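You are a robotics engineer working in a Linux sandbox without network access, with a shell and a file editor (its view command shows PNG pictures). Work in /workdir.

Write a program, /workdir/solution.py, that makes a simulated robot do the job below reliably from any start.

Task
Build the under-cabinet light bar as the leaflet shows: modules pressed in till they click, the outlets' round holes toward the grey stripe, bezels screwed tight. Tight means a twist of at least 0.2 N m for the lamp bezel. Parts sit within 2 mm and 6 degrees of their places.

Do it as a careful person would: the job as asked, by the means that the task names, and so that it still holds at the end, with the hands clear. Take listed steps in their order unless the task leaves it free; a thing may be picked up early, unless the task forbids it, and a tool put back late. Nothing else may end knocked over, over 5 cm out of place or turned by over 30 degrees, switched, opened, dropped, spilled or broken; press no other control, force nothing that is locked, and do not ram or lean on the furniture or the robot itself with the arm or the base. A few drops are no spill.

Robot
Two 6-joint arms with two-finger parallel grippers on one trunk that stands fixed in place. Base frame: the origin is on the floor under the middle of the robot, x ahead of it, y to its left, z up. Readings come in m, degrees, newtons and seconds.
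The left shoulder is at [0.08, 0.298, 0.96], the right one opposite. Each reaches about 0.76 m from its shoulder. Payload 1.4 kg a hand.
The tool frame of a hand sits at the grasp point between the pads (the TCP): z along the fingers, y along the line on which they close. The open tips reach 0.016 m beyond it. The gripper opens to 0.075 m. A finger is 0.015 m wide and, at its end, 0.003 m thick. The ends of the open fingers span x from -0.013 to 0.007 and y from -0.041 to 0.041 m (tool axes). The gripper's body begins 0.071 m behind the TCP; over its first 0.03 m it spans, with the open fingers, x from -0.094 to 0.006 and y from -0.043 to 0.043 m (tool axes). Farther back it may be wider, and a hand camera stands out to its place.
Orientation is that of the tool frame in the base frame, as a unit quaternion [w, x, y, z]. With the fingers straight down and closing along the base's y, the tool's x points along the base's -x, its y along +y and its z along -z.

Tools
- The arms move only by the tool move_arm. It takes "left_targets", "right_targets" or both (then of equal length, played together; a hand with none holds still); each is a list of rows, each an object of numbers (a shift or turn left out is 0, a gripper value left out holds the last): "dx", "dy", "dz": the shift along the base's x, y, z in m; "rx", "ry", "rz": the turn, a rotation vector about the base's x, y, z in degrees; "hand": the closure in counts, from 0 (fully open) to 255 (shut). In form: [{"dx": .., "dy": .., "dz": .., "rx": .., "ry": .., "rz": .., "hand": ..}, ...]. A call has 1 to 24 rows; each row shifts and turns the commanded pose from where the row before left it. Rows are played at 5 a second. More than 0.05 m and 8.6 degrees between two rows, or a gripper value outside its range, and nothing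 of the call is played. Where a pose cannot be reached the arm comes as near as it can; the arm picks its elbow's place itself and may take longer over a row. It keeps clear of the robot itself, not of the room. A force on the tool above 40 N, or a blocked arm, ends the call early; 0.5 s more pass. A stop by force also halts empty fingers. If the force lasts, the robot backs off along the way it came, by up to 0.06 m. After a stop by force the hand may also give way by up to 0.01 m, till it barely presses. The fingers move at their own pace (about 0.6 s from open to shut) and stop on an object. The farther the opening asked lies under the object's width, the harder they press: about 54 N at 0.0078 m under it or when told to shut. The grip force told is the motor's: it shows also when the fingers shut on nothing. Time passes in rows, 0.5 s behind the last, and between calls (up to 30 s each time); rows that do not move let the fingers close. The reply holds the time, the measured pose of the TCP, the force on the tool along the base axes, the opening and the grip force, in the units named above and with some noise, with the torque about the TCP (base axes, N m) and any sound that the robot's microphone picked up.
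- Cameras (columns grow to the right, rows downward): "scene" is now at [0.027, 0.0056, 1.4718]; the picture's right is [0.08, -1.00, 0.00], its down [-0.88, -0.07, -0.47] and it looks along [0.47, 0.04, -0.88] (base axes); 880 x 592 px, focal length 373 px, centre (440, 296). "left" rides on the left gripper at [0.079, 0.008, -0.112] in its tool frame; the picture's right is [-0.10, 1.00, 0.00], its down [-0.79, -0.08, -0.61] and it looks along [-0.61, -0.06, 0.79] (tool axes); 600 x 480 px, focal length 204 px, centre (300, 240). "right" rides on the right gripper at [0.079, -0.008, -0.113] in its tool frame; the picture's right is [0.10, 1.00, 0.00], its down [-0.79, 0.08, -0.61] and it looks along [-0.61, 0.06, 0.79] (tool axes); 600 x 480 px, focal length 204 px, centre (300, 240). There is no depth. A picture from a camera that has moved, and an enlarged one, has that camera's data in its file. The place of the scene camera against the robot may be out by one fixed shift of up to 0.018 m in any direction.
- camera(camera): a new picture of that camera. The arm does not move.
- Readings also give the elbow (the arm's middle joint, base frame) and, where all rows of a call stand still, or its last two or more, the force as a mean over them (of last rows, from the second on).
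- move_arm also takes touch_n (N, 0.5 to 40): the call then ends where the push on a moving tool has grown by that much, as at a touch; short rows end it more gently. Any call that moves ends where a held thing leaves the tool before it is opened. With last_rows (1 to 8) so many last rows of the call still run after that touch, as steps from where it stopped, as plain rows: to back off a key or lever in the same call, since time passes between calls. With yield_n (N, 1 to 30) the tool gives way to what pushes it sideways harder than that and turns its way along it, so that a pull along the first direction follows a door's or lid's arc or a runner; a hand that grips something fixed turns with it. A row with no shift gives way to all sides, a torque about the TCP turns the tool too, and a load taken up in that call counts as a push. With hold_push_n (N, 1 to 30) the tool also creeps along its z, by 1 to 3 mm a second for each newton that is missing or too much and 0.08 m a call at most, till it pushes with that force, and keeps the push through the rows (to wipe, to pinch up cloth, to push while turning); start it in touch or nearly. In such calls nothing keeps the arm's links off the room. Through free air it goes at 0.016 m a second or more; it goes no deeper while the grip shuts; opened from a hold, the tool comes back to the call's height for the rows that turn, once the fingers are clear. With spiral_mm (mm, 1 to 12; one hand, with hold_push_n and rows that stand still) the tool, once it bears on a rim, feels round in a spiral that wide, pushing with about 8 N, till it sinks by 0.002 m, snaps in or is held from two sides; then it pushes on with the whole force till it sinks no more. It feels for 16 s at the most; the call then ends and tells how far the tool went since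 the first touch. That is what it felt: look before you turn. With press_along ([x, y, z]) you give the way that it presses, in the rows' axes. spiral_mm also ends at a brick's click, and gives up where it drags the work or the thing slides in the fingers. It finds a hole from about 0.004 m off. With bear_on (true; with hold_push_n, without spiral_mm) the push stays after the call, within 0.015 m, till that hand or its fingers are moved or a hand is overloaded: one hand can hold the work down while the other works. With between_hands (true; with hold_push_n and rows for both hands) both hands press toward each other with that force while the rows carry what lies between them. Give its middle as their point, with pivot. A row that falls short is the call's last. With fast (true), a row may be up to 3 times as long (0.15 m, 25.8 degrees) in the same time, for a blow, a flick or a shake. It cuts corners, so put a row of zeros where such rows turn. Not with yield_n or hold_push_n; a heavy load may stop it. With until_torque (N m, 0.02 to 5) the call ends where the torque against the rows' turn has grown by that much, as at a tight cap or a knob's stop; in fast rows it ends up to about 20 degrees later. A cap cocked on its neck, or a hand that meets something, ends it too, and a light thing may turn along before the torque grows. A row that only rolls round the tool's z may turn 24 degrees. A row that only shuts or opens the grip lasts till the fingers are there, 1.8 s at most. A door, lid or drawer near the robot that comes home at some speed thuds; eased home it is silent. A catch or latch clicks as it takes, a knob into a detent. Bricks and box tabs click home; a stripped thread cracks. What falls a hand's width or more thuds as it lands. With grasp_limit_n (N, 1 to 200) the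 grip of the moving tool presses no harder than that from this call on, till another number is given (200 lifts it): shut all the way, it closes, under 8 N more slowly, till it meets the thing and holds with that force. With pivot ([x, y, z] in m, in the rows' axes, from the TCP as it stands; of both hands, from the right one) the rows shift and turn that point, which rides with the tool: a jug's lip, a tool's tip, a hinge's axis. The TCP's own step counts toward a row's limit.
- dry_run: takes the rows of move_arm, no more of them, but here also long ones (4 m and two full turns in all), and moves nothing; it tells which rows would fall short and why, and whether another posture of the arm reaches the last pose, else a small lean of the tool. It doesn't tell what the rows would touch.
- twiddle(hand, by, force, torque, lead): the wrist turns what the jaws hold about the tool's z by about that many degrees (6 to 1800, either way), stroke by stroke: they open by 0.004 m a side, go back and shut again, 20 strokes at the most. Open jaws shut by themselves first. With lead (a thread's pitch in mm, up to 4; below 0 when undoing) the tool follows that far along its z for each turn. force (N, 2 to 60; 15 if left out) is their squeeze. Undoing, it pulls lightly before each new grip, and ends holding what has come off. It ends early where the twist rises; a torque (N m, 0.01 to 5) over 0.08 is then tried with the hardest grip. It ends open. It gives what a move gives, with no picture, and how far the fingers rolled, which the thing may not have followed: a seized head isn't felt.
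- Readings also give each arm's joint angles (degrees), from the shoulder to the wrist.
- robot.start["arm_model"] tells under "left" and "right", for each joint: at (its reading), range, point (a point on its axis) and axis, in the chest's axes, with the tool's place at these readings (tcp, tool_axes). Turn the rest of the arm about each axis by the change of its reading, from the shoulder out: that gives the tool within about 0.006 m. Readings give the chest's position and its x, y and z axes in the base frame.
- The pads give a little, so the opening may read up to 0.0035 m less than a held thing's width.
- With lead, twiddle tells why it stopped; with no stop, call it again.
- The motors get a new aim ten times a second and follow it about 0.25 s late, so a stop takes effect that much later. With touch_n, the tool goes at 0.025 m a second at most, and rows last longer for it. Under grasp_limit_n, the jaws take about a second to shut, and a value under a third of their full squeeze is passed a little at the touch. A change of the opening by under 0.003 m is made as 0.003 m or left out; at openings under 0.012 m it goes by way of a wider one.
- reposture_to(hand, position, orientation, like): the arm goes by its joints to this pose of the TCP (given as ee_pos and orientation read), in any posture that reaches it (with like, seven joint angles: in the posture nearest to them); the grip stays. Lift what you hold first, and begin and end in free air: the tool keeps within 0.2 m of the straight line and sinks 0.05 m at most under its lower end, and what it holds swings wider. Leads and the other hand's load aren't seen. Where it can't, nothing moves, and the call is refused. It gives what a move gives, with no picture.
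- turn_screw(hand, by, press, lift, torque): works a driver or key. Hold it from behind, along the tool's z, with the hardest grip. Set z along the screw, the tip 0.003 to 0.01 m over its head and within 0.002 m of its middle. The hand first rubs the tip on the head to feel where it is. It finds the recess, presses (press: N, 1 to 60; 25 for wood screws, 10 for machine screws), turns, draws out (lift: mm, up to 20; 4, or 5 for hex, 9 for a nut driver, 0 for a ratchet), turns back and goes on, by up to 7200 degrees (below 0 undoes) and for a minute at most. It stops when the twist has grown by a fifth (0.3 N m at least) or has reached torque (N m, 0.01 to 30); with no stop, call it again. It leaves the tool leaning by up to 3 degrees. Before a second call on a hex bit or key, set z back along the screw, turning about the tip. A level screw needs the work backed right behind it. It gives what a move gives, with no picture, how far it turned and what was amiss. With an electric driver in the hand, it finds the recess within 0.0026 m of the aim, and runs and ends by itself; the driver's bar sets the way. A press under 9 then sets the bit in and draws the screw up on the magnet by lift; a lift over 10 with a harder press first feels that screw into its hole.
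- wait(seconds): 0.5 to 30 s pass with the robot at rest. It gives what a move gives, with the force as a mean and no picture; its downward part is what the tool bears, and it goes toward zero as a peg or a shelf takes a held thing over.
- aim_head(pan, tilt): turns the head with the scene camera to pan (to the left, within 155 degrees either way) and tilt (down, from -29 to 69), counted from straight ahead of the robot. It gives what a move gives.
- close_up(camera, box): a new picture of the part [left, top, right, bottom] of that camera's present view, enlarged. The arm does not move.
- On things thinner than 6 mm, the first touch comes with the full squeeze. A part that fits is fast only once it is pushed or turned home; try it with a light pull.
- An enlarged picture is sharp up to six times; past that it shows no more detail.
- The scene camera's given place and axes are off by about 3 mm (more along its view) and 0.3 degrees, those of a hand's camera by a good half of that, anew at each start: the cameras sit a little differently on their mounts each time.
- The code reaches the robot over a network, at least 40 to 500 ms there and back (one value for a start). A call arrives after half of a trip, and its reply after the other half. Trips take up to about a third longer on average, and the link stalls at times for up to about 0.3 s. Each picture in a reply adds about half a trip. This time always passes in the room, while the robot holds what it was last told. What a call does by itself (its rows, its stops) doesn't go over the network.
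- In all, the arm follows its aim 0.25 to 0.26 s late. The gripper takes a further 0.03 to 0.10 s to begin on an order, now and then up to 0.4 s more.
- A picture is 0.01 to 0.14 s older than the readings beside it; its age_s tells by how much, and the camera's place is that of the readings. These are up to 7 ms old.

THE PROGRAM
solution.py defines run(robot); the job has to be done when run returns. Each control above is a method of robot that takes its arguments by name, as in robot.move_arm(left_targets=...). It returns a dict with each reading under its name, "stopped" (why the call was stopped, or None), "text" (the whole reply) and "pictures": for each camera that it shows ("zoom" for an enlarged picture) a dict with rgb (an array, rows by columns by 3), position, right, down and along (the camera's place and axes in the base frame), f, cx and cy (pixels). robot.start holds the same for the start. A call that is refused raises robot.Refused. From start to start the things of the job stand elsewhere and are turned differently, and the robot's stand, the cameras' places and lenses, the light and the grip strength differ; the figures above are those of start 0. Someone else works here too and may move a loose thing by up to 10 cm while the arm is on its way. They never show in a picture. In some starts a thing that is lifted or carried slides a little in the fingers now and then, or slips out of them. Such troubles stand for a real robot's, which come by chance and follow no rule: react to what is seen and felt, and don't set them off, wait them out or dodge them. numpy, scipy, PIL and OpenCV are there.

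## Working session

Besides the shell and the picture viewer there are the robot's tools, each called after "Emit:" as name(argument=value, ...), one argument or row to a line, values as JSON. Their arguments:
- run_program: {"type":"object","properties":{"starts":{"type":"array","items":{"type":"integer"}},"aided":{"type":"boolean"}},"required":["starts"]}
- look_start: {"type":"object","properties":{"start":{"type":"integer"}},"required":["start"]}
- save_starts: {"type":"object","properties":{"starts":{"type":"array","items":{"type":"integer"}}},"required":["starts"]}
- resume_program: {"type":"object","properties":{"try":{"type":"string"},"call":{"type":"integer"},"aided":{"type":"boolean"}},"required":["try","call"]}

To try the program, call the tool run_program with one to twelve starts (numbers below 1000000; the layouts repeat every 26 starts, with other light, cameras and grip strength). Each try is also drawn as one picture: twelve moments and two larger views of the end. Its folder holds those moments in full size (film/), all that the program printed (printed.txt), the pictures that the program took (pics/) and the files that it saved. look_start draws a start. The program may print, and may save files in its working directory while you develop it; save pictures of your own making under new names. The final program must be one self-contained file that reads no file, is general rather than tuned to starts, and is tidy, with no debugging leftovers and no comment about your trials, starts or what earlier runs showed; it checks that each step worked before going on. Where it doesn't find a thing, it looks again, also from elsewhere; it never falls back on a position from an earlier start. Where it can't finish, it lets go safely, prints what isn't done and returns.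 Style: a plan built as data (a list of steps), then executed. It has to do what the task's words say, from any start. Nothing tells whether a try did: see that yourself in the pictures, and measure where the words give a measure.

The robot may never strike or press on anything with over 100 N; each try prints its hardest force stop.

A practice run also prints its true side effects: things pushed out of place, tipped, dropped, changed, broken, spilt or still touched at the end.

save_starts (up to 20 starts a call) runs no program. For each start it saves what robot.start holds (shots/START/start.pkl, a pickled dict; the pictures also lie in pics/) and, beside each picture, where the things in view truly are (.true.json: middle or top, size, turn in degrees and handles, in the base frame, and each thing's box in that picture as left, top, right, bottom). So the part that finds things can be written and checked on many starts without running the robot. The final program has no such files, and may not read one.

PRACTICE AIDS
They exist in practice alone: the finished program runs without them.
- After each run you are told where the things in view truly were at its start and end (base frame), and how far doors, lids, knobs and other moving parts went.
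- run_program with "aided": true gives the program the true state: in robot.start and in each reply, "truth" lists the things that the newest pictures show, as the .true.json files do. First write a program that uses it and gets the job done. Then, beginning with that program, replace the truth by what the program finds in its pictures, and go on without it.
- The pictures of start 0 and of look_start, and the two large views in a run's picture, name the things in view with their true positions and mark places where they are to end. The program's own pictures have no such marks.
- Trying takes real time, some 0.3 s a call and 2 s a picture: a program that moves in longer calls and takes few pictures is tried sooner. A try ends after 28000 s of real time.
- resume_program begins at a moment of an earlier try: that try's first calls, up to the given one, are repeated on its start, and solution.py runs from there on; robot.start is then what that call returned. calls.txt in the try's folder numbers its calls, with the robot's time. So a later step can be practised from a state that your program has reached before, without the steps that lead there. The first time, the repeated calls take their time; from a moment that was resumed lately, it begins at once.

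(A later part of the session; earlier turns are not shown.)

```bash
cd /workdir; cat src/g_*.py src/h_*.py
```

```text
# ---------------------------------------------------------------- choosing grasps

GRID = 2 * MM
GRID_CORNER, GRID_SIZE = np.array([-0.1, -0.8]), (520, 800)
PLATFORM_X, PLATFORM_Z = 0.17, 0.905
TIP = np.array([7, 0, 15.5]) * MM
PINCH_HEIGHT = {"lamp": 9, "reflector": 3.5, "lens": 5.7, "bezel": 22, "outlet": 24, "usb": 24, "switch": 24,
                "cover": 20}
LOWEST_PINCH = {"lamp": 6, "lens": 3.6, **dict.fromkeys(MODULES, 20.5)}
OPENING = {"lamp": 54, "reflector": 54, "lens": 54, "bezel": 72, "outlet": 56, "usb": 56, "switch": 56, "cover": 36}
SYMMETRY = {"lamp": 36, "reflector": 36, "lens": 36, "bezel": 36, "outlet": 1, "usb": 2, "switch": 2, "cover": 1}
TILTS = np.arange(-12, 61, 3.0)
LEAN = 7.0
NOWHERE, DETOUR = 1000.0, 7.0

Entry = collections.namedtuple("Entry", "height reach back inside")
ENTRIES = {"cover": Entry(24, -20, 3.5, 16), "lamp": Entry(5.8, 19, 3.5, 5.0), "reflector": Entry(4.1, -9, 2.5, 2.4),
           "lens": Entry(3.5, 16, 2.5, 2.2), "bezel": Entry(36, 0, 0, 8.5),
           **dict.fromkeys(MODULES, Entry(21.2, 22, 5, 4.0))}
Step = collections.namedtuple("Step", "name kind seat place secure base", defaults=[None])
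Grasp = collections.namedtuple("Grasp", "cost side opening heading tilt bank")


def finger_points(gap):
    half = gap / MM / 2
    outline = [(7.2, 15.5, 2.8), (1, 15.5, 2.8), (-6, 15.5, 2.8), (7.4, 8, 4.3), (-11, 8, 4.3), (7.5, -2, 6),
               (-19, -2, 6), (7.6, -12, 8), (-26, -12, 8), (8, -26, 14), (-36, -26, 14), (8, -42, 21), (-48, -42, 21),
               (8.5, -60, 29), (-60, -60, 29)]
    return np.array([(x, side * (half + y), z) for side in (-1, 1) for x, z, thick in outline
                     for y in (0, thick)]) * MM


def body_points(side):
    """The gripper's body, the camera and its boom in the tool frame."""
    view, up = np.array([-0.61, 0, 0.79]), np.array([0.79, 0, 0.61])
    camera = np.array([79, 8 if side == "left" else -8, -112]) - 12 * view
    cube = [camera + a * view + b * up + (0, c, 0) for a, b, c in itertools.product((-13, 0, 13), repeat=3)]
    boom = np.linspace(camera + 6 * up, (0, 0, -150), 6)
    body = list(itertools.product((-94, -45, 9), (-48, -24, 0, 24, 48), (-71, -101)))
    return np.vstack([cube, boom, body]) * MM


def reach_cost(side, poses):
    q, spare = solve(side, poses[:, :3, :3], poses[:, :3, 3])
    slack = np.minimum(q - JOINT_LOW, JOINT_HIGH - q)[:, [0, 1, 3, 4, 5]].min(1)
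    return (NOWHERE * ((spare < 7 * MM) | (slack < 7)) + np.interp(spare / MM, (7, 10, 16, 26), (7, 2.5, 0.8, 0))
            + np.clip(1 - slack / 25, 0, 1) * 2 + (q[:, 5] / 100) ** 2)


class Room:
    """The height of everything on the table, to keep the hands off it."""

    def __init__(self, clutter, things):
        x, y = GRID_CORNER[:, None, None] + GRID * np.indices(GRID_SIZE)
        pixels = np.dstack([AREA_Y[1] - y, AREA_X[1] - x]).astype(np.float32) * MAP_SCALE
        self.top = cv2.remap(clutter, pixels, None, cv2.INTER_NEAREST, borderMode=cv2.BORDER_REPLICATE)
        self.top += np.float32(TABLE_Z)
        self.top[x < PLATFORM_X] = PLATFORM_Z
        hulls = [apply(pose, hull) for shape, pose in things for hull in shape.hulls]
        for hull in sorted(hulls, key=lambda corners: corners[:, 2].max()):
            outline = cv2.convexHull(np.rint(16 * (hull[:, 1::-1] - GRID_CORNER[::-1]) / GRID).astype(np.int32))
            cv2.fillConvexPoly(self.top, outline, float(hull[:, 2].max()), shift=4)
        self._widened = {}

    def height(self, points, margin):
        """The greatest height within the margin (mm) round each point."""
        if margin not in self._widened:
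            disc = cv2.getStructuringElement(cv2.MORPH_ELLIPSE, (2 * round(margin * MM / GRID) + 1,) * 2)
            self._widened[margin] = cv2.dilate(self.top, disc)
        cells = np.clip(np.rint((points[..., :2] - GRID_CORNER) / GRID).astype(int), 0, np.array(GRID_SIZE) - 1)
        return self._widened[margin][cells[..., 0], cells[..., 1]]

    def headroom(self, poses, points, margin):
        """For each tool pose, how far the lowest of its points stays above things."""
        world = points @ poses[:, :3, :3].transpose(0, 2, 1) + poses[:, None, :3, 3]
        return (world[..., 2] - self.height(world, margin)).min(1)

    def cost(self, side, poses, gap):
        """How awkward tool poses are: by reach, joint limits and nearness to things."""
        cost = reach_cost(side, poses)
        within = cost < NOWHERE
        poses, fingers, body = poses[within], finger_points(gap), body_points(side)
        tight = self.headroom(poses, body, 6) / MM
        near = NOWHERE * ((tight < 2) | (self.headroom(poses, fingers, 0) < 1 * MM))
        near += np.clip(1 - tight / 15, 0, 1) * 4 + np.clip(1 - self.headroom(poses, body, 20) / 0.02, 0, 1) * 1.5
        for margin, price in ((2, 3), (4, 1), (8, 0.5)):
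            near += price * (self.headroom(poses, fingers, margin) < 0)
        cost[within] += near
        return cost

    def open_spots(self, bar, count):
        """Places before the housing with the most bare table round them."""
        room = ndimage.distance_transform_edt(self.top < TABLE_Z + 1 * MM) * GRID
        x, y = GRID_CORNER[:, None, None] + GRID * np.indices(GRID_SIZE)
        worth = np.minimum(room, 0.075) - 0.08 * np.hypot(x - 0.39, y)
        worth[(x < 0.29) | (x > bar[0, 3]) | (abs(y - bar[1, 3]) > 0.26) | (room < 0.036)] = -1
        spots = []
        while len(spots) < count and worth.max() > -1:
            best = np.unravel_index(worth.argmax(), worth.shape)
            spots.append((x[best], y[best], room[best]))
            worth[np.hypot(x - x[best], y - y[best]) < 0.035] = -1
        return spots


def tipped(pivot, toward, angle):
    """The motion that tips things about a point so that their side in that direction goes down."""
    rotation = rot(np.cross((0, 0, 1), toward) * angle * DEG)
    return frame(pivot - rotation @ pivot, rotation)


def width_of(kind, heading):
    """A part's width between fingers whose heading is given in the part's axes."""
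    if kind in ROUND:
        return (56 if kind == "bezel" else 38.5) * MM
    if kind == "cover":
        return 15.5 * MM
    return (35 if abs(wrap(heading, 180)) < 45 else 42) * MM


def skew_of(kind, heading):
    """By how much the fingers are turned against a part's faces."""
    return 0 * heading if kind in ROUND else wrap(heading, 180 if kind == "cover" else 90)


def grasp_pose(kind, heading, tilt, bank=0.0):
    """The tool's pose in a part's axes."""
    rotation = attitude(heading, tilt, bank)
    short = 7 * np.clip(1 - tilt / 45, 0.1, 1)
    height = PINCH_HEIGHT[kind] + (0.3 * max(0, tilt - 35) if kind == "bezel" else 0)
    return frame(turn(2, heading) @ (-short * MM, 0, height * MM) - rotation @ TIP, rotation)


@functools.lru_cache(None)
def square_grasps(kind):
    """Headings, tilts and tool poses of the grasps that leave a part as it stands."""
    step = 10 if kind in ROUND else 180 if kind == "cover" else 90
    angles = np.array(list(itertools.product(np.arange(0.0, 360, step), TILTS)))
    return angles, np.array([grasp_pose(kind, *pair) for pair in angles])


@functools.lru_cache(None)
def skewed_grasps(kind):
    """Grasps that reach farther but twist or tilt the part, with what that costs."""
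    steepest = {"cover": 35, "reflector": 10, "lens": 10}.get(kind, 15)
    angles = np.array([(heading, tilt, bank) for heading in np.arange(0, 360, 7.5) for tilt in TILTS[TILTS > 15]
                       for bank in np.linspace(-steepest, steepest, 11) if abs(skew_of(kind, heading)) < 55])
    poses = np.array([grasp_pose(kind, *three) for three in angles])
    fingers = finger_points(OPENING[kind] * MM if kind in ROUND else OPEN)
    fingers = np.vstack([fingers, (fingers[:-2] + fingers[2:])[fingers[:-2, 1] * fingers[2:, 1] > 0] / 2])
    up = np.array([turn(2, heading) @ turn(0, bank)[:, 2] for heading, _, bank in angles])
    points = fingers @ poses[:, :3, :3].transpose(0, 2, 1) + poses[:, None, :3, 3]
    depth = np.max([SHAPES[kind].depth(points + back * MM * up[:, None]).max(1) for back in (0, 8, 16, 24)], 0)
    twist, tilt = (35, 14) if kind == "cover" else (22, 7)
    price = 1 + (skew_of(kind, angles[:, 0]) / twist) ** 2 + (angles[:, 2] / tilt) ** 2
    free = depth < -3 * MM
    return angles[free], poses[free], (price + np.clip(depth / MM + 6, 0, None))[free]


def mount_costs(room, side, step, bar, poses):
    """How awkward it is to fit a step's part with the tool at these poses in the part's axes."""
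    seat = raised(bar @ step.seat, 13 * MM if step.kind == "cover" else 0)
    width = 42 * MM if step.kind in MODULES else width_of(step.kind, 0)
    cost = room.cost(side, seat @ poses, width + (0 if step.kind in MODULES else 6 * MM))
    entry = ENTRIES[step.kind]
    hover = raised(bar @ step.seat, (entry.height + 10) * MM)
    hover = tipped(hover[:3, 3], outward(side, seat), LEAN * np.sign(entry.reach)) @ hover
    cost = np.maximum(cost, reach_cost(side, hover @ poses))
    tilt = np.arccos(-poses[:, 2, 2].clip(-1, 1)) / DEG
    return cost + ((tilt - 12) / 18) ** 2 + NOWHERE * (tilt > 46)


def direct_costs(room, step, bar):
    """For each arm and square grasp, the cost of fitting the part in the best of its equal turns."""
    _, poses = square_grasps(step.kind)
    folds = SYMMETRY[step.kind]
    return {side: np.tile(mount_costs(room, side, step, bar, poses).reshape(folds, -1).min(0), folds)
            for side in SIDES}


def choose_grasp(room, kind, pose, onward):
    """The best grasp of a part; onward gives what fitting it would cost from each square grasp."""
    angles, poses = square_grasps(kind)
    openings = [(OPENING[kind] * MM, 0), ((OPENING[kind] - 7) * MM, 2.5)]
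    found, easiest = [], NOWHERE
    for side, (opening, narrow) in itertools.product(SIDES, openings):
        cost = room.cost(side, pose @ poses, opening) + narrow
        easiest = min(easiest, cost.min())
        cost += np.minimum(onward[side], DETOUR + (angles[:, 1] / 30) ** 2)
        found.append(Grasp(cost.min(), side, opening, *angles[cost.argmin()], 0.0))
    if easiest > 4:
        angles, poses, price = skewed_grasps(kind)
        for side, (opening, narrow) in itertools.product(SIDES, openings if kind in ROUND else [(OPEN, 0)]):
            cost = room.cost(side, pose @ poses, opening) + narrow + price + DETOUR + (angles[:, 1] / 30) ** 2
            found.append(Grasp(cost.min(), side, opening, *angles[cost.argmin()]))
    return min(found)


def choose_spot(room, bar, side, kind, held, onward):
    """Where and how turned to set a held part down, so that it can be taken up and fitted."""
    _, poses = square_grasps(kind)
    usable = {arm: onward[arm] < NOWHERE for arm in SIDES}
    yaws = np.arange(0, 360, 10)
    best = (3 * NOWHERE, None)
    for x, y, free in room.open_spots(bar, 14):
        places = np.array([upright(x, y, TABLE_Z, yaw) for yaw in yaws])
        cost = room.cost(side, places @ inverse(held), OPENING[kind] * MM) * 1.0
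        cost += np.clip((0.065 if kind == "cover" else 0.05) - free, 0, 1) * 150
        corners = np.vstack(SHAPES[kind].hulls)
        cost += 2 * NOWHERE * (room.headroom(places, corners, 6) < -1 * MM)
        again = None
        for k in np.argsort(cost):
            if cost[k] >= best[0]:
                break
            if again is None or kind not in ROUND:
                again = min((room.cost(arm, places[k] @ poses[usable[arm]], OPENING[kind] * MM)
                             + onward[arm][usable[arm]]).min(initial=40) for arm in SIDES)
            if cost[k] + again < best[0]:
                best = (cost[k] + again, places[k])
    return best


def choose_drag(room, kind, pose):
    """Cost, arm, pose of the shut fingers on a far part's top, and the shift that brings the part nearer."""
    corners = np.vstack(SHAPES[kind].hulls)
    radius = np.ptp(corners[corners[:, 2] > height_of(kind) - 0.1 * MM, :2], axis=0).min() / 2
    options = []
    for side, beyond in itertools.product(SIDES, (1.2, 0.8, 0.4, 0)):
        away = outward(side, pose)
        rotations = [attitude(heading_of(away) + turned, tilt, bank) for turned in range(-60, 61, 6)
                     for tilt in range(24, 61, 4) for bank in range(-66, 67, 6)]
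        touch = pose[:3, 3] + beyond * radius * away + (0, 0, height_of(kind))
        poses = np.array([frame(touch - rotation @ TIP, rotation) for rotation in rotations])
        costs = room.cost(side, poses, 0) + 6 * (1.2 - beyond)
        for turned, length in itertools.product((0, -25, 25, -50, 50), (0.035, 0.02)):
            shift = turn(2, turned) @ away * -length
            places = np.array([shifted(pose, shift * share) for share in (0.5, 1)])
            blocked = room.headroom(places, corners, 8).min() < -1 * MM
            cost = room.cost(side, shifted(poses[costs.argmin()], shift)[None], 0)[0] + NOWHERE * blocked
            options.append((costs.min() + cost + abs(turned) / 10 - 200 * length, side, poses[costs.argmin()], shift))
    return min(options, key=lambda option: option[0])


def choose_stroke(room, side, place):
    """Headings, clockwise, and the tilt for the longest easy stroke round a bezel."""
    headings = heading_of(outward(side, place)) - yaw_of(place) + np.arange(90, -91, -6)
    options = []
    for tilt in np.arange(0, 43, 3):
        costs = room.cost(side, np.array([place @ grasp_pose("bezel", heading, tilt) for heading in headings]), 0.07)
        for count in range(5, 19):
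            worst = np.lib.stride_tricks.sliding_window_view(costs, count).max(1)
            first = worst.argmin()
            options.append((worst[first] + 70 / count + (tilt / 25) ** 2, tilt, first, count))
    _, tilt, first, count = min(options)
    return headings[first:first + count], tilt
# ---------------------------------------------------------------- keeping track of the table

CALIBRATION_VIEWS = [(0.45, 0.16, 0.88, -10, 15), (0.56, 0.16, 0.88, -20, 38), (0.50, 0.18, 0.87, 40, 15),
                     (0.47, 0.20, 0.87, -85, 20), (0.36, 0.17, 0.87, -30, 25), (0.46, 0.16, 0.86, -20, 0)]
HIGH_VIEWS = [(0.46, 0.17, 0.96, -15, 0), (0.36, 0.17, 0.96, -15, -15), (0.60, 0.2, 0.95, -8, 22)]
HEAD_AIMS = [(0, 56), (10, 50), (-10, 62)]
TILES = list(itertools.product([(0.5, 0.84), (0.18, 0.53)], [(0.15, 0.58), (-0.2, 0.2), (-0.58, -0.15)]))
NUDGED = (1.5, 1.5, 0.3)
FOUND, HOUSING_FOUND = 0.42, 0.56
CLEARANCE = 28 * MM


def mirrored(side, x, y, z, heading, tilt):
    """A tool pose that is given for the left arm, for either arm."""
    sign = 1 if side == "left" else -1
    return frame((x, y * sign, z), attitude(heading * sign, tilt))


class Bench:
    """Knows what lies where, and moves the hands about above it."""

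    def __init__(self, robot):
        self.robot, self.tracker = robot, Tracker()
        self.arms = {side: Arm(robot, self.tracker, side) for side in SIDES}
        self.arm, self.calibrated = self.arms[SIDES[0]], False
        self.needed, self.parts, self.missed = collections.Counter(), [], []
        self.clutter, self.leaflet = None, None

    def room(self, without=None, more=()):
        loose = [(SHAPES[part.kind], part.pose) for part in self.parts if part is not without]
        return Room(self.clutter, [(self.tracker.built, self.tracker.bar()), (LEAFLET, self.leaflet), *loose, *more])

    def calibrate(self):
        """Finds the housing and uses it to learn the arms' and cameras' errors."""
        tracker, arms = self.tracker, list(self.arms.values())
        move_both(*arms, *(arm.sweep(PARK_JOINTS[arm.side]) for arm in arms))
        for pan, tilt in HEAD_AIMS:
            self.robot.aim_head(pan=pan, tilt=tilt)
            picture = self.head_picture()
            tracker.place_bar(*find_bar(overhead([picture], picture.read), BAR)[1:], (30, 30, 5))
            if tracker.fit([picture], "bar", 6) >= 0.5:
                break
        else:
            raise Trouble("the housing isn't to be seen")
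        fitted = collections.Counter()
        for view in CALIBRATION_VIEWS:
            move_both(*arms, *(arm.sweep(arm.wanted(mirrored(arm.side, *view))) for arm in arms))
            for arm in arms:
                span, rolls = [(40, np.arange(-8, 9, 2)), (25, np.arange(-6, 7, 2)), (20, (0,)), (10, (0,))][
                    min(3, fitted[arm.side])]
                fitted[arm.side] += tracker.fit([arm.picture()], "bar", span, rolls, least=0.6) >= 0.6
        move_both(*arms, *(arm.sweep(PARK_JOINTS[arm.side]) for arm in arms))
        log("calibrated", dict(fitted), tracker.state[BAR_STATE], tracker.state[SCENE_STATE])  #D
        if min(fitted[side] for side in SIDES) < 3:
            tracker.reset()
            raise Trouble("the hand cameras don't make out the housing")
        self.calibrated = True

    def head_picture(self):
        return Picture("scene", self.robot.camera(camera="scene")["pictures"]["scene"])

    def head_view(self):
        """The table as the head sees it, in detail. The housing's place is brought up to date."""
        tracker, whole = self.tracker, self.head_picture()
        pictures, eye = [whole], tracker.camera(whole)
        for xs, ys in TILES:
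            corners = whole.project(apply(inverse(eye), list(itertools.product(xs, ys, (TABLE_Z, BAR_Z)))))
            low, high = (np.clip(corner, 0, whole.size).round() for corner in (corners.min(0), corners.max(0)))
            pictures.append(Picture("scene", enlarge(self.robot, "scene", low, high)))
        view = overhead(pictures, eye)
        _, x, y, yaw = find_bar(view, tracker.built)
        if norm((x, y) - tracker.bar()[:2, 3]) > 15 * MM or abs(yaw - yaw_of(tracker.bar())) > 3:
            tracker.place_bar(x, y, yaw, (8, 8, 1.5))
        tracker.loosen(BAR_STATE, (3, 3, 0.7))
        share = tracker.fit(pictures, "bar", 14)
        log("head: bar %.2f" % share, tracker.state[BAR_STATE], np.array([x * 1000, y * 1000, yaw]))  #D
        return view

    def hand_views(self):
        """Stretches of the table as the hand cameras see them from high up."""
        for view, side in itertools.product(HIGH_VIEWS, SIDES):
            arm = self.call_up(side)
            self.travel(arm, mirrored(side, *view))
            whole = arm.picture()
            self.tracker.fit([whole], "bar", 14, least=0.7)
            boxes = [(whole.size * (left, 0), whole.size * (left + 0.5, 0.5)) for left in (0.05, 0.45)]
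            yield overhead([Picture(side, enlarge(self.robot, side, *box)) for box in boxes], self.tracker.camera(whole))

    def misses(self, part):
        """How often such a part was sought in vain at this place."""
        return sum(kind == part.kind and norm(place - part.pose[:2, 3]) < 10 * MM for kind, place in self.missed)

    def lacking(self):
        return self.needed - collections.Counter(part.kind for part in self.parts if self.misses(part) < 2)

    def note_parts(self, found):
        """Adds the new ones among the parts found, as far as they are needed."""
        known = self.parts + [part for part in found
                              if all(norm(part.pose[:2, 3] - other.pose[:2, 3]) > 30 * MM for other in self.parts)]
        known.sort(key=self.misses)
        self.parts = [part for kind, count in self.needed.items()
                      for part in [other for other in known if other.kind == kind][:count]]
        log("survey", len(found), *["%s(%d,%d)%s" % (p.kind, *p.pose[:2, 3] * 1000, "" if p.sure else "?") for p in self.parts])  #D

    def survey(self):
        """Looks for all parts that are still to be fitted: with the head, and if need be with the hands."""
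        for arm in self.arms.values():
            self.park(arm)
        self.tracker.forget()
        view = self.head_view()
        found = find_parts(view, self.tracker.bar())
        self.parts = [part for part in self.parts if not part.standing]
        self.note_parts(found)
        self.clutter, self.leaflet = find_clutter(view, self.tracker.bar(), found), find_leaflet(view, self.tracker.bar())
        keep(view.rgb, "survey")  #D
        views = self.hand_views()
        while self.lacking() and (view := next(views, None)):
            keep(view.rgb, "survey")  #D
            self.note_parts(find_parts(view, self.tracker.bar()))

    def travel(self, arm, goal):
        """Goes up as far as is needed to clear things, across, and straight down to the goal."""
        tracker, room, start = self.tracker, self.room(), arm.pose()
        points, loaded = [finger_points(arm.gap), body_points(arm.side)], tracker.holder == arm.side
        if loaded:
            points += [apply(tracker.part(), hull) for hull in tracker.shape.hulls]
        for level in np.arange(min(start[2, 3], goal[2, 3], 0.96), 0.97, 0.012):
            ends = raised(start, max(0, level - start[2, 3])), raised(goal, max(8 * MM, level - goal[2, 3]))
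            way = np.linspace(*(joints(arm.side, pose, LEAST_BEND) for pose in ends), 60)
            if room.headroom(np.array([forward(arm.side, q) for q in way]), np.vstack(points), 12).min() > CLEARANCE:
                break
        if level > start[2, 3] + 2 * MM:
            arm.go(ends[0], 15 * MM, rest=2)
        arm.follow(arm.sweep(arm.wanted(ends[1]), arm.wanted(ends[0]), pace=0.5 if loaded else 0.8), rest=2)
        arm.follow(arm.line(goal, ends[1], 10 * MM))

    def park(self, arm):
        if abs(arm.q - PARK_JOINTS[arm.side]).max() > 8:
            self.travel(arm, forward(arm.side, PARK_JOINTS[arm.side]))

    def call_up(self, side):
        """One arm, with the other one out of its way."""
        self.park(self.arms[SIDES[side == SIDES[0]]])
        self.arm = self.arms[side]
        return self.arm

    def look(self, arm, span, wide=False, rolls=(0,)):
        """Fits the followed part, and in a wide look the housing too.

        Returns the enlarged picture and the shares of the part's and the housing's edges that were found.
        """
        tracker, housing = self.tracker, 0.0
        pictures = [arm.picture()] if wide else []
        corners = np.vstack(tracker.shape.hulls)
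        middle = apply(tracker.seen(arm.view(), "part"), corners.mean(0))
        pictures.append(arm.picture(middle, 0.05 if wide else np.ptp(corners, axis=0).max() / 2 + (10 + span) * MM))
        if wide:
            housing = tracker.fit(pictures, "bar", 8, least=0.7)
        if 0.05 < housing < 0.7:
            tracker.loosen(BAR_STATE, (4, 4, 1))
            housing = tracker.fit(pictures, "bar", 22, (-4, -2, 0, 2, 4), least=HOUSING_FOUND)
        share = tracker.fit(pictures[-1:], "part", span, rolls, least=FOUND)
        shown(tracker, pictures, share, housing, wide)  #D
        return pictures[-1], share, housing

    def viewpoints(self, place, axis=None):
        """Arms and poses that show a place from several sides; an axis is one to look along."""
        room, options = self.room(), []
        for side, back in itertools.product(SIDES, (0.0, 0.05, 0.1)):
            away = outward(side, place)
            angles = list(itertools.product(heading_of(away) + np.arange(-75, 76, 15), (5, 20, 35)))
            poses = np.array([frame(place[:3, 3] - back * away + (0, 0, 0.09), attitude(*pair)) for pair in angles])
            rays = unit(place[:3, 3] - (poses @ self.tracker.mounts[side])[:, :3, 3])
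            costs = room.cost(side, poses, OPEN) + 20 * back - (0 if axis is None else 8 * abs(rays @ axis))
            options += [(cost, side, pose, ray) for cost, pose, ray in zip(costs, poses, rays) if cost < 20]
        options.sort(key=lambda option: option[0])
        while options:
            _, side, pose, ray = options[0]
            yield side, pose
            options = [option for option in options if option[3] @ ray < 0.9]
```

```bash
cd /workdir; cat src/i_*.py src/k_*.py
```

```text
# ---------------------------------------------------------------- taking up and setting down

GRIP = {"cover": 40, "reflector": 25, "lens": 25, "bezel": 25}
FULL_GRIP = 200


def squeezed(kind, held):
    """Where a part ends up in the tool frame once the pads have squared and centred it."""
    closing = held[1, :3] * (1, 1, 0)
    if kind not in ROUND:
        closing[0 if kind == "cover" else abs(closing[:2]).argmin()] = 0
    swing = np.cross(held[:3, :3] @ unit(closing), (0, 1, 0))
    rotation = rot(unit(swing) * math.asin(min(1.0, norm(swing)))) @ held[:3, :3]
    pinch = np.array([0, 0, PINCH_HEIGHT[kind] + 4]) * MM
    return frame(apply(held, pinch) * (1, 0, 1) - rotation @ pinch, rotation)


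class Handler(Bench):
    """Takes parts up and sets them down."""

    def __init__(self, robot):
        super().__init__(robot)
        self.held, self.held_gap = None, 0.0

    def sight(self, arm, part):
        """Finds a loose part exactly. Tells whether it lies as was thought."""
        rolls = (0,) if part.kind in ROUND else (-6, -3, 0, 3, 6)
        picture, share, _ = self.look(arm, 14, wide=True, rolls=rolls)
        if share < FOUND:
            self.missed.append((part.kind, part.pose[:2, 3]))
            if not part.standing:
                self.parts.remove(part)
            raise Trouble(f"the {part.kind} isn't where it was")
        pose = self.tracker.part()
        sense = facing(part.kind, picture, self.tracker.seen(picture, "part"))
        log("  sighted", part.kind, rel(inverse(part.pose) @ pose), "facing %.2f" % sense)  #D
        moved, part.pose = norm(pose[:3, 3] - part.pose[:3, 3]), pose
        return part.weigh(sense) and part.sure and moved < 10 * MM

    def watch(self, part):
        unrest = (0.1, 0, 0) if part.standing else (3, 4, 4)
        self.tracker.follow(SHAPES[part.kind], part.pose, (6, 6, *unrest, 0 if part.kind in ROUND else 5))

    def inspect(self, part):
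        """Looks at a part from close by till it is clear which way it faces."""
        axis = part.pose[:3, 1] if part.kind == "cover" else None
        for side, pose in itertools.islice(self.viewpoints(part.pose, axis), 4):
            arm = self.call_up(side)
            arm.spread(OPEN)
            self.travel(arm, pose)
            self.watch(part)
            self.sight(arm, part)
            if part.sure:
                return
        raise Trouble(f"it isn't clear which way the {part.kind} faces")

    def take(self, part, grasp):
        """Takes up a part. Returns the arm, or nothing if the part turned out to lie otherwise."""
        arm, tracker, kind = self.call_up(grasp.side), self.tracker, part.kind
        hold = grasp_pose(kind, grasp.heading, grasp.tilt, grasp.bank)
        away = turn(2, grasp.heading) @ turn(0, grasp.bank)[:, 2]
        top = height_of(kind) - PINCH_HEIGHT[kind] * MM
        square = not (grasp.bank or skew_of(kind, grasp.heading))

        def tool(up):
            return tracker.part() @ shifted(hold, up * away)

        self.watch(part)
        arm.spread(grasp.opening)
        self.travel(arm, tool(top + 22 * MM))
        if not self.sight(arm, part):
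            return None
        self.settle(arm, tool(top + 6 * MM), (4, 2.5, 5))
        arm.go(tool(0), 5 * MM)
        if self.look(arm, 3)[1] < FOUND:
            raise Trouble(f"the {kind} isn't between the fingers")
        self.settle(arm, tool(0), (3, 3.5, 1.5))
        if not square:
            arm.shut(6)
        arm.shut(GRIP.get(kind, FULL_GRIP))
        log("  shut", "%.1f" % (arm.gap * 1000))  #D
        if not -4.5 * MM < arm.gap - width_of(kind, grasp.heading) < 2 * MM:
            raise Trouble(f"the fingers didn't get hold of the {kind}")
        spread = (1.5, 1.5, 1.5, 1.5, 1.5, 1.5) if square else (6, 4, 4, 4, 8, 4)
        tracker.follow(SHAPES[kind], squeezed(kind, inverse(arm.pose()) @ tracker.part()), spread, arm.side)
        self.parts.remove(part)
        self.held, self.held_gap = part, arm.gap
        arm.rise(25 * MM)
        self.check_hold(arm, 4 if square else 12)
        return arm

    def settle(self, arm, pose, within):
        """Goes to a pose till the tool is so near (mm): along the heading, the closing line and upward."""
        axes = np.array([np.cross(pose[:3, 1], (0, 0, 1)), pose[:3, 1], (0, 0, 1)])
        for _ in range(4):
            log("  settle", axes @ (arm.pose() - pose)[:3, 3] * 1000)  #D
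            if (abs(axes @ (arm.pose() - pose)[:3, 3]) < np.array(within) * MM).all():
                return
            arm.go(pose, 6 * MM)

    def find_held(self, arm, span=4):
        """Finds how the part lies in the fingers now, and tells whether that worked."""
        if self.look(arm, span)[1] >= 0.55:
            return True
        self.tracker.loosen(PART_STATE, (5, 5, 5, 6, 6, 6))
        return self.look(arm, 14, rolls=(-10, 0, 10))[1] >= FOUND

    def check_hold(self, arm, span=4):
        if arm.gap < self.held_gap - 5 * MM or not self.find_held(arm, span):
            raise Trouble(f"the {self.held.kind} isn't in the fingers as it should be")

    def tool_for(self, pose):
        """The tool's pose that gives the held part this one."""
        return pose @ inverse(self.tracker.part())

    def release(self, arm, by=9 * MM):
        """Lets go; the tracker goes on following the part."""
        tracker = self.tracker
        arm.relax()
        pose = arm.pose() @ tracker.part()
        arm.spread(min(OPEN, arm.gap + by))
        tracker.follow(tracker.shape, pose, (1.5, 1.5, 1.5, 2, 2, 2))
        self.held = None

    def set_down(self, arm, place):
        part, tracker = self.held, self.tracker
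        self.travel(arm, self.tool_for(raised(place, 16 * MM)))
        tracker.loosen(PART_STATE, np.ones(6))
        self.find_held(arm)
        arm.go(self.tool_for(raised(place, 3 * MM)), 4 * MM, rest=1)
        arm.bear([(self.tool_for(place), force * DOWN) for force in (1, 2, 3)], tracker.part()[:3, 3], rest=2)
        self.release(arm, OPENING[part.kind] * MM - arm.gap)
        part.pose = upright(*tracker.part()[:2, 3], TABLE_Z, yaw_of(tracker.part()))
        log("  set down", rel(inverse(place) @ tracker.part()))  #D
        self.parts.append(part)
        arm.rise(height_of(part.kind) - (PINCH_HEIGHT[part.kind] - 15) * MM)

    def put_by(self, arm, step):
        """Sets the held part down where it can be taken up well for its step."""
        room, bar = self.room(), self.tracker.bar()
        cost, place = choose_spot(room, bar, arm.side, step.kind, self.tracker.part(), direct_costs(room, step, bar))
        if cost >= NOWHERE:
            raise Trouble(f"there is no room to set the {step.kind} down")
        self.set_down(arm, place)

    def choose(self, step):
        """The part that suits a step best, and the grasp for it."""
        bar, options = self.tracker.bar(), []
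        for part in self.parts:
            if part.kind == step.kind:
                room = self.room(without=part)
                grasp = choose_grasp(room, part.kind, part.pose, direct_costs(room, step, bar))
                options.append((grasp.cost - 6 * part.pose[1, 3], part, grasp))
        if not options:
            raise Trouble(f"no {step.kind} was found")
        _, part, grasp = min(options, key=lambda option: option[0])
        log("choose", part.kind, rel(part.pose)[[0, 1, 5]], grasp.side, np.array([grasp.cost, grasp.opening * 1000, *grasp[3:]]))  #D
        return part, grasp

    def draw_nearer(self, part):
        """Lays the shut fingers on a part that can't be grasped where it is, and draws it toward the robot."""
        cost, side, touch, shift = choose_drag(self.room(without=part), part.kind, part.pose)
        log("drag", side, "%.1f" % cost, rel(touch), shift * 1000)  #D
        if cost >= NOWHERE / 2:
            raise Trouble(f"the {part.kind} is out of reach")
        arm, place = self.call_up(side), part.pose[:3, 3]
        arm.spread(0)
        self.watch(part)
        self.travel(arm, raised(touch, 25 * MM))
        self.sight(arm, part)
        touch = shifted(touch, self.tracker.part()[:3, 3] - place)
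        self.settle(arm, raised(touch, 8 * MM), (4, 3, 5))
        arm.go(touch, 3 * MM, rest=0)
        arm.bear([(raised(touch, -2 * MM), force * DOWN) for force in (1, 2, 3)], TIP, rest=2)
        log("  touch", (arm.pose() - touch)[:3, 3] * 1000)  #D
        way = arm.line(shifted(touch, shift + 2 * MM * DOWN), step=3 * MM)
        arm.play(arm.rows(way, TIP, 3.5 * DOWN + 1.5 * unit(shift)) + [{}] * 2)
        log("  drawn", (arm.pose() - touch)[:3, 3] * 1000)  #D
        arm.relax()
        arm.rise(35 * MM)
        self.survey()

    def gather(self, steps):
        """Brings forward those parts that could later be reached only close over loosely stacked ones."""
        bar, anyhow = self.tracker.bar(), dict.fromkeys(SIDES, 0)
        for part in [part for part in self.parts if part.pose[0, 3] > bar[0, 3] and not part.set_downs]:
            now, later = (choose_grasp(room, part.kind, part.pose, anyhow)
                          for room in (self.room(part), self.room(part, [(STACKS, bar)])))
            if now.cost >= NOWHERE:
                self.draw_nearer(part)
                return self.gather(steps)
            if later.cost > now.cost + 2.5:
                log("gather", part.kind, rel(part.pose)[:2], now.cost, later.cost)  #D
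                arm = self.take(part, now)
                if arm is not None:
                    self.put_by(arm, next(step for step in reversed(steps) if step.kind == part.kind))
        return None

    def fetch(self, step):
        """Gets a part into a hand such that it can be fitted. Returns the arm and the seat, turned to suit."""
        for _ in range(8):
            part, grasp = self.choose(step)
            if not part.sure:
                self.inspect(part)
                continue
            if grasp.cost >= NOWHERE:
                self.draw_nearer(part)
                continue
            arm = self.take(part, grasp)
            if arm is None:
                continue
            folds = SYMMETRY[step.kind]
            turns = np.array([upright(0, 0, 0, 360 * k / folds) for k in range(folds)])
            poses = turns @ inverse(self.tracker.part())
            costs = mount_costs(self.room(), arm.side, step, self.tracker.bar(), poses)
            log("  mount cost %.1f" % costs.min(), "held", rel(inverse(grasp_pose(step.kind, grasp.heading - skew_of(step.kind, grasp.heading), grasp.tilt)) @ inverse(self.tracker.part())))  #D
            allowed = DETOUR + (grasp.tilt / 30) ** 2 + 1 + 3 * part.set_downs
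            deep = apply(inverse(self.tracker.part()), TIP)[2] < LOWEST_PINCH.get(step.kind, 0) * MM
            if costs.min() < allowed and not (deep or grasp.bank or skew_of(step.kind, grasp.heading)):
                return arm, step.seat @ turns[costs.argmin()]
            self.put_by(arm, step)
            part.set_downs += 1
        raise Trouble(f"no good hold on the {step.kind} was found")
# ---------------------------------------------------------------- the job

MOST_TROUBLES = 9


class Builder(Fitter):
    """Carries out the plan's steps, and picks up again after whatever goes wrong."""

    def __init__(self, robot, plan):
        super().__init__(robot)
        self.plan, self.step = plan, plan[0]
        self.done, self.placed = set(), {}
        self.troubles, self.doubts = collections.Counter(), collections.Counter()
        self.informed = False

    def open_steps(self):
        return [step for step in self.plan if step.name not in self.done]

    def done_steps(self, but=None):
        return [step for step in self.plan if step.name in self.done and step is not but]

    def take_stock(self):
        self.tracker.built = assembled(self.done_steps())
        self.needed = collections.Counter(step.kind for step in self.open_steps() if step.name not in self.placed)

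    def build(self):
        while steps := self.open_steps():
            try:
                if not self.informed:
                    self.regain()
                self.carry_out(steps[0])
                ckpt(self, len(self.done))  #D
            except (Trouble, self.robot.Refused) as trouble:
                print(f"{steps[0].name}: {trouble}")
                self.informed = False
                self.troubles[steps[0].name] += 1
                if isinstance(trouble, Astray):
                    self.give_up_seat()
                ckpt(self, "t%d" % sum(self.troubles.values()))  #D
                if self.troubles[steps[0].name] >= MOST_TROUBLES:
                    return

    def carry_out(self, step):
        log("=====", step.name)  #D
        self.step = step
        if step.name in self.placed:
            self.return_to(step)
        else:
            for arm in self.arms.values():
                arm.clicked = False
            if step.kind == "reflector":
                self.gather(self.plan)
            arm, seat = self.fetch(step)
            if step.base:
                self.check_base(arm, seat, step.base)
            step.place(self, arm, step.kind, seat)
            self.placed[step.name] = seat
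        step.secure(self, self.arm, step.kind, self.placed[step.name])
        del self.placed[step.name]
        self.done.add(step.name)
        self.tracker.forget()
        self.take_stock()

    def check_base(self, arm, seat, base):
        """Takes up the step beneath again, if its part doesn't seem to lie as it was left."""
        if self.doubts[base.name] < 2 and not self.still_lies(arm, seat, base, self.done_steps(but=base)):
            self.doubts[base.name] += 1
            self.done.remove(base.name)
            self.placed[base.name] = base.seat
            raise Trouble(f"the {base.name} needs another look")

    def return_to(self, step):
        """Makes sure that a part that was left in its seat is still there."""
        seat, inside = self.placed[step.name], ENTRIES[step.kind].inside
        side, pose = next(self.viewpoints(self.tracker.bar() @ seat))
        arm = self.call_up(side)
        arm.spread(OPEN)
        self.travel(arm, pose)
        if not self.inspect_seat(arm, step.kind, seat, (2, 2, inside / 2 + 1, 4, 4, 2), inside + 0.5, inside / 3):
            raise Astray(f"the {step.kind} lies askew")

    def give_up_seat(self):
        """The part is to be taken up again from where it lies."""
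        if self.tracker.holder == "bar":
            self.parts.append(Part(self.step.kind, self.tracker.bar() @ self.tracker.part()))
        del self.placed[self.step.name]

    def free_hand(self):
        """Lets go of whatever is held where it can't fall, and lifts the hand clear."""
        arm, step = self.arm, self.step
        arm.note(self.robot.wait(seconds=1))
        if self.held and arm.gap < self.held_gap - 5 * MM:
            log("LOST", self.held.kind, rel(arm.pose() @ self.tracker.part()))  #D
            if self.held.kind == step.kind and norm(self.offset(arm, step.seat)[:2, 3]) < 25 * MM:
                self.placed[step.name] = step.seat
            self.held = None
            self.tracker.forget()
        if self.held and self.held.kind == step.kind and self.within(arm, step.seat, ENTRIES[step.kind].inside, 4):
            self.placed[step.name] = step.seat
            self.release(arm)
        elif self.held:
            self.put_by(arm, next(other for other in [step, *self.plan] if other.kind == self.held.kind))
        else:
            arm.spread(min(OPEN, arm.gap + 8 * MM))
        if arm.pose()[2, 3] < BAR_Z + 0.07:
            arm.rise(30 * MM)

    def regain(self):
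        """Frees the hands and finds out anew where everything is."""
        self.free_hand()
        self.take_stock()
        if not self.calibrated:
            self.calibrate()
        self.survey()
        self.informed = True
        if not self.done and not self.troubles: ckpt(self, 0)  #D

    def withdraw(self):
        """Leaves both hands empty and clear of the work."""
        for _ in range(3):
            try:
                self.free_hand()
                if self.calibrated:
                    self.park(self.arm)
                return
            except (Trouble, self.robot.Refused) as trouble:
                print(f"withdrawing: {trouble}")


def make_plan():
    """The leaflet's steps. Seats are in the housing's axes: x away from the grey stripe, y to the left."""
    def seat(y, z, yaw=0):
        return upright(0, y * MM, z * MM, yaw)

    cover, click = (Fitter.slide_on, Fitter.push_flush), (Fitter.press_in, Fitter.click_home)
    lay, screw = (Fitter.lay_in, Fitter.check_lying), (Fitter.put_over, Fitter.screw_tight)
    plan = [Step("left end cover", "cover", seat(222.75, -30), *cover),
            Step("right end cover", "cover", seat(-222.75, -30, 180), *cover)]
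    modules = [("first outlet", "outlet"), ("second outlet", "outlet"), ("USB module", "usb"), ("switch", "switch")]
    plan += [Step(name, kind, seat(y, -21.2, 180), *click) for (name, kind), y in zip(modules, POCKETS)]
    for kind, z, how in (("lamp", 0, click), ("reflector", 16.5, lay), ("lens", 23, lay), ("bezel", 0, screw)):
        bases = plan[-3:] if plan[-1].place is Fitter.lay_in else [None] * 3
        plan += [Step(f"{where} {kind}", kind, seat(y, z), *how, base)
                 for where, y, base in zip(("left", "middle", "right"), SOCKETS, bases)]
    return plan


def run(robot):
    builder = Builder(robot, make_plan())
    builder.build()
    builder.withdraw()
    left = [step.name for step in builder.open_steps()]
    print(f"Not done: {', '.join(left)}." if left else "The light bar is built.")
```

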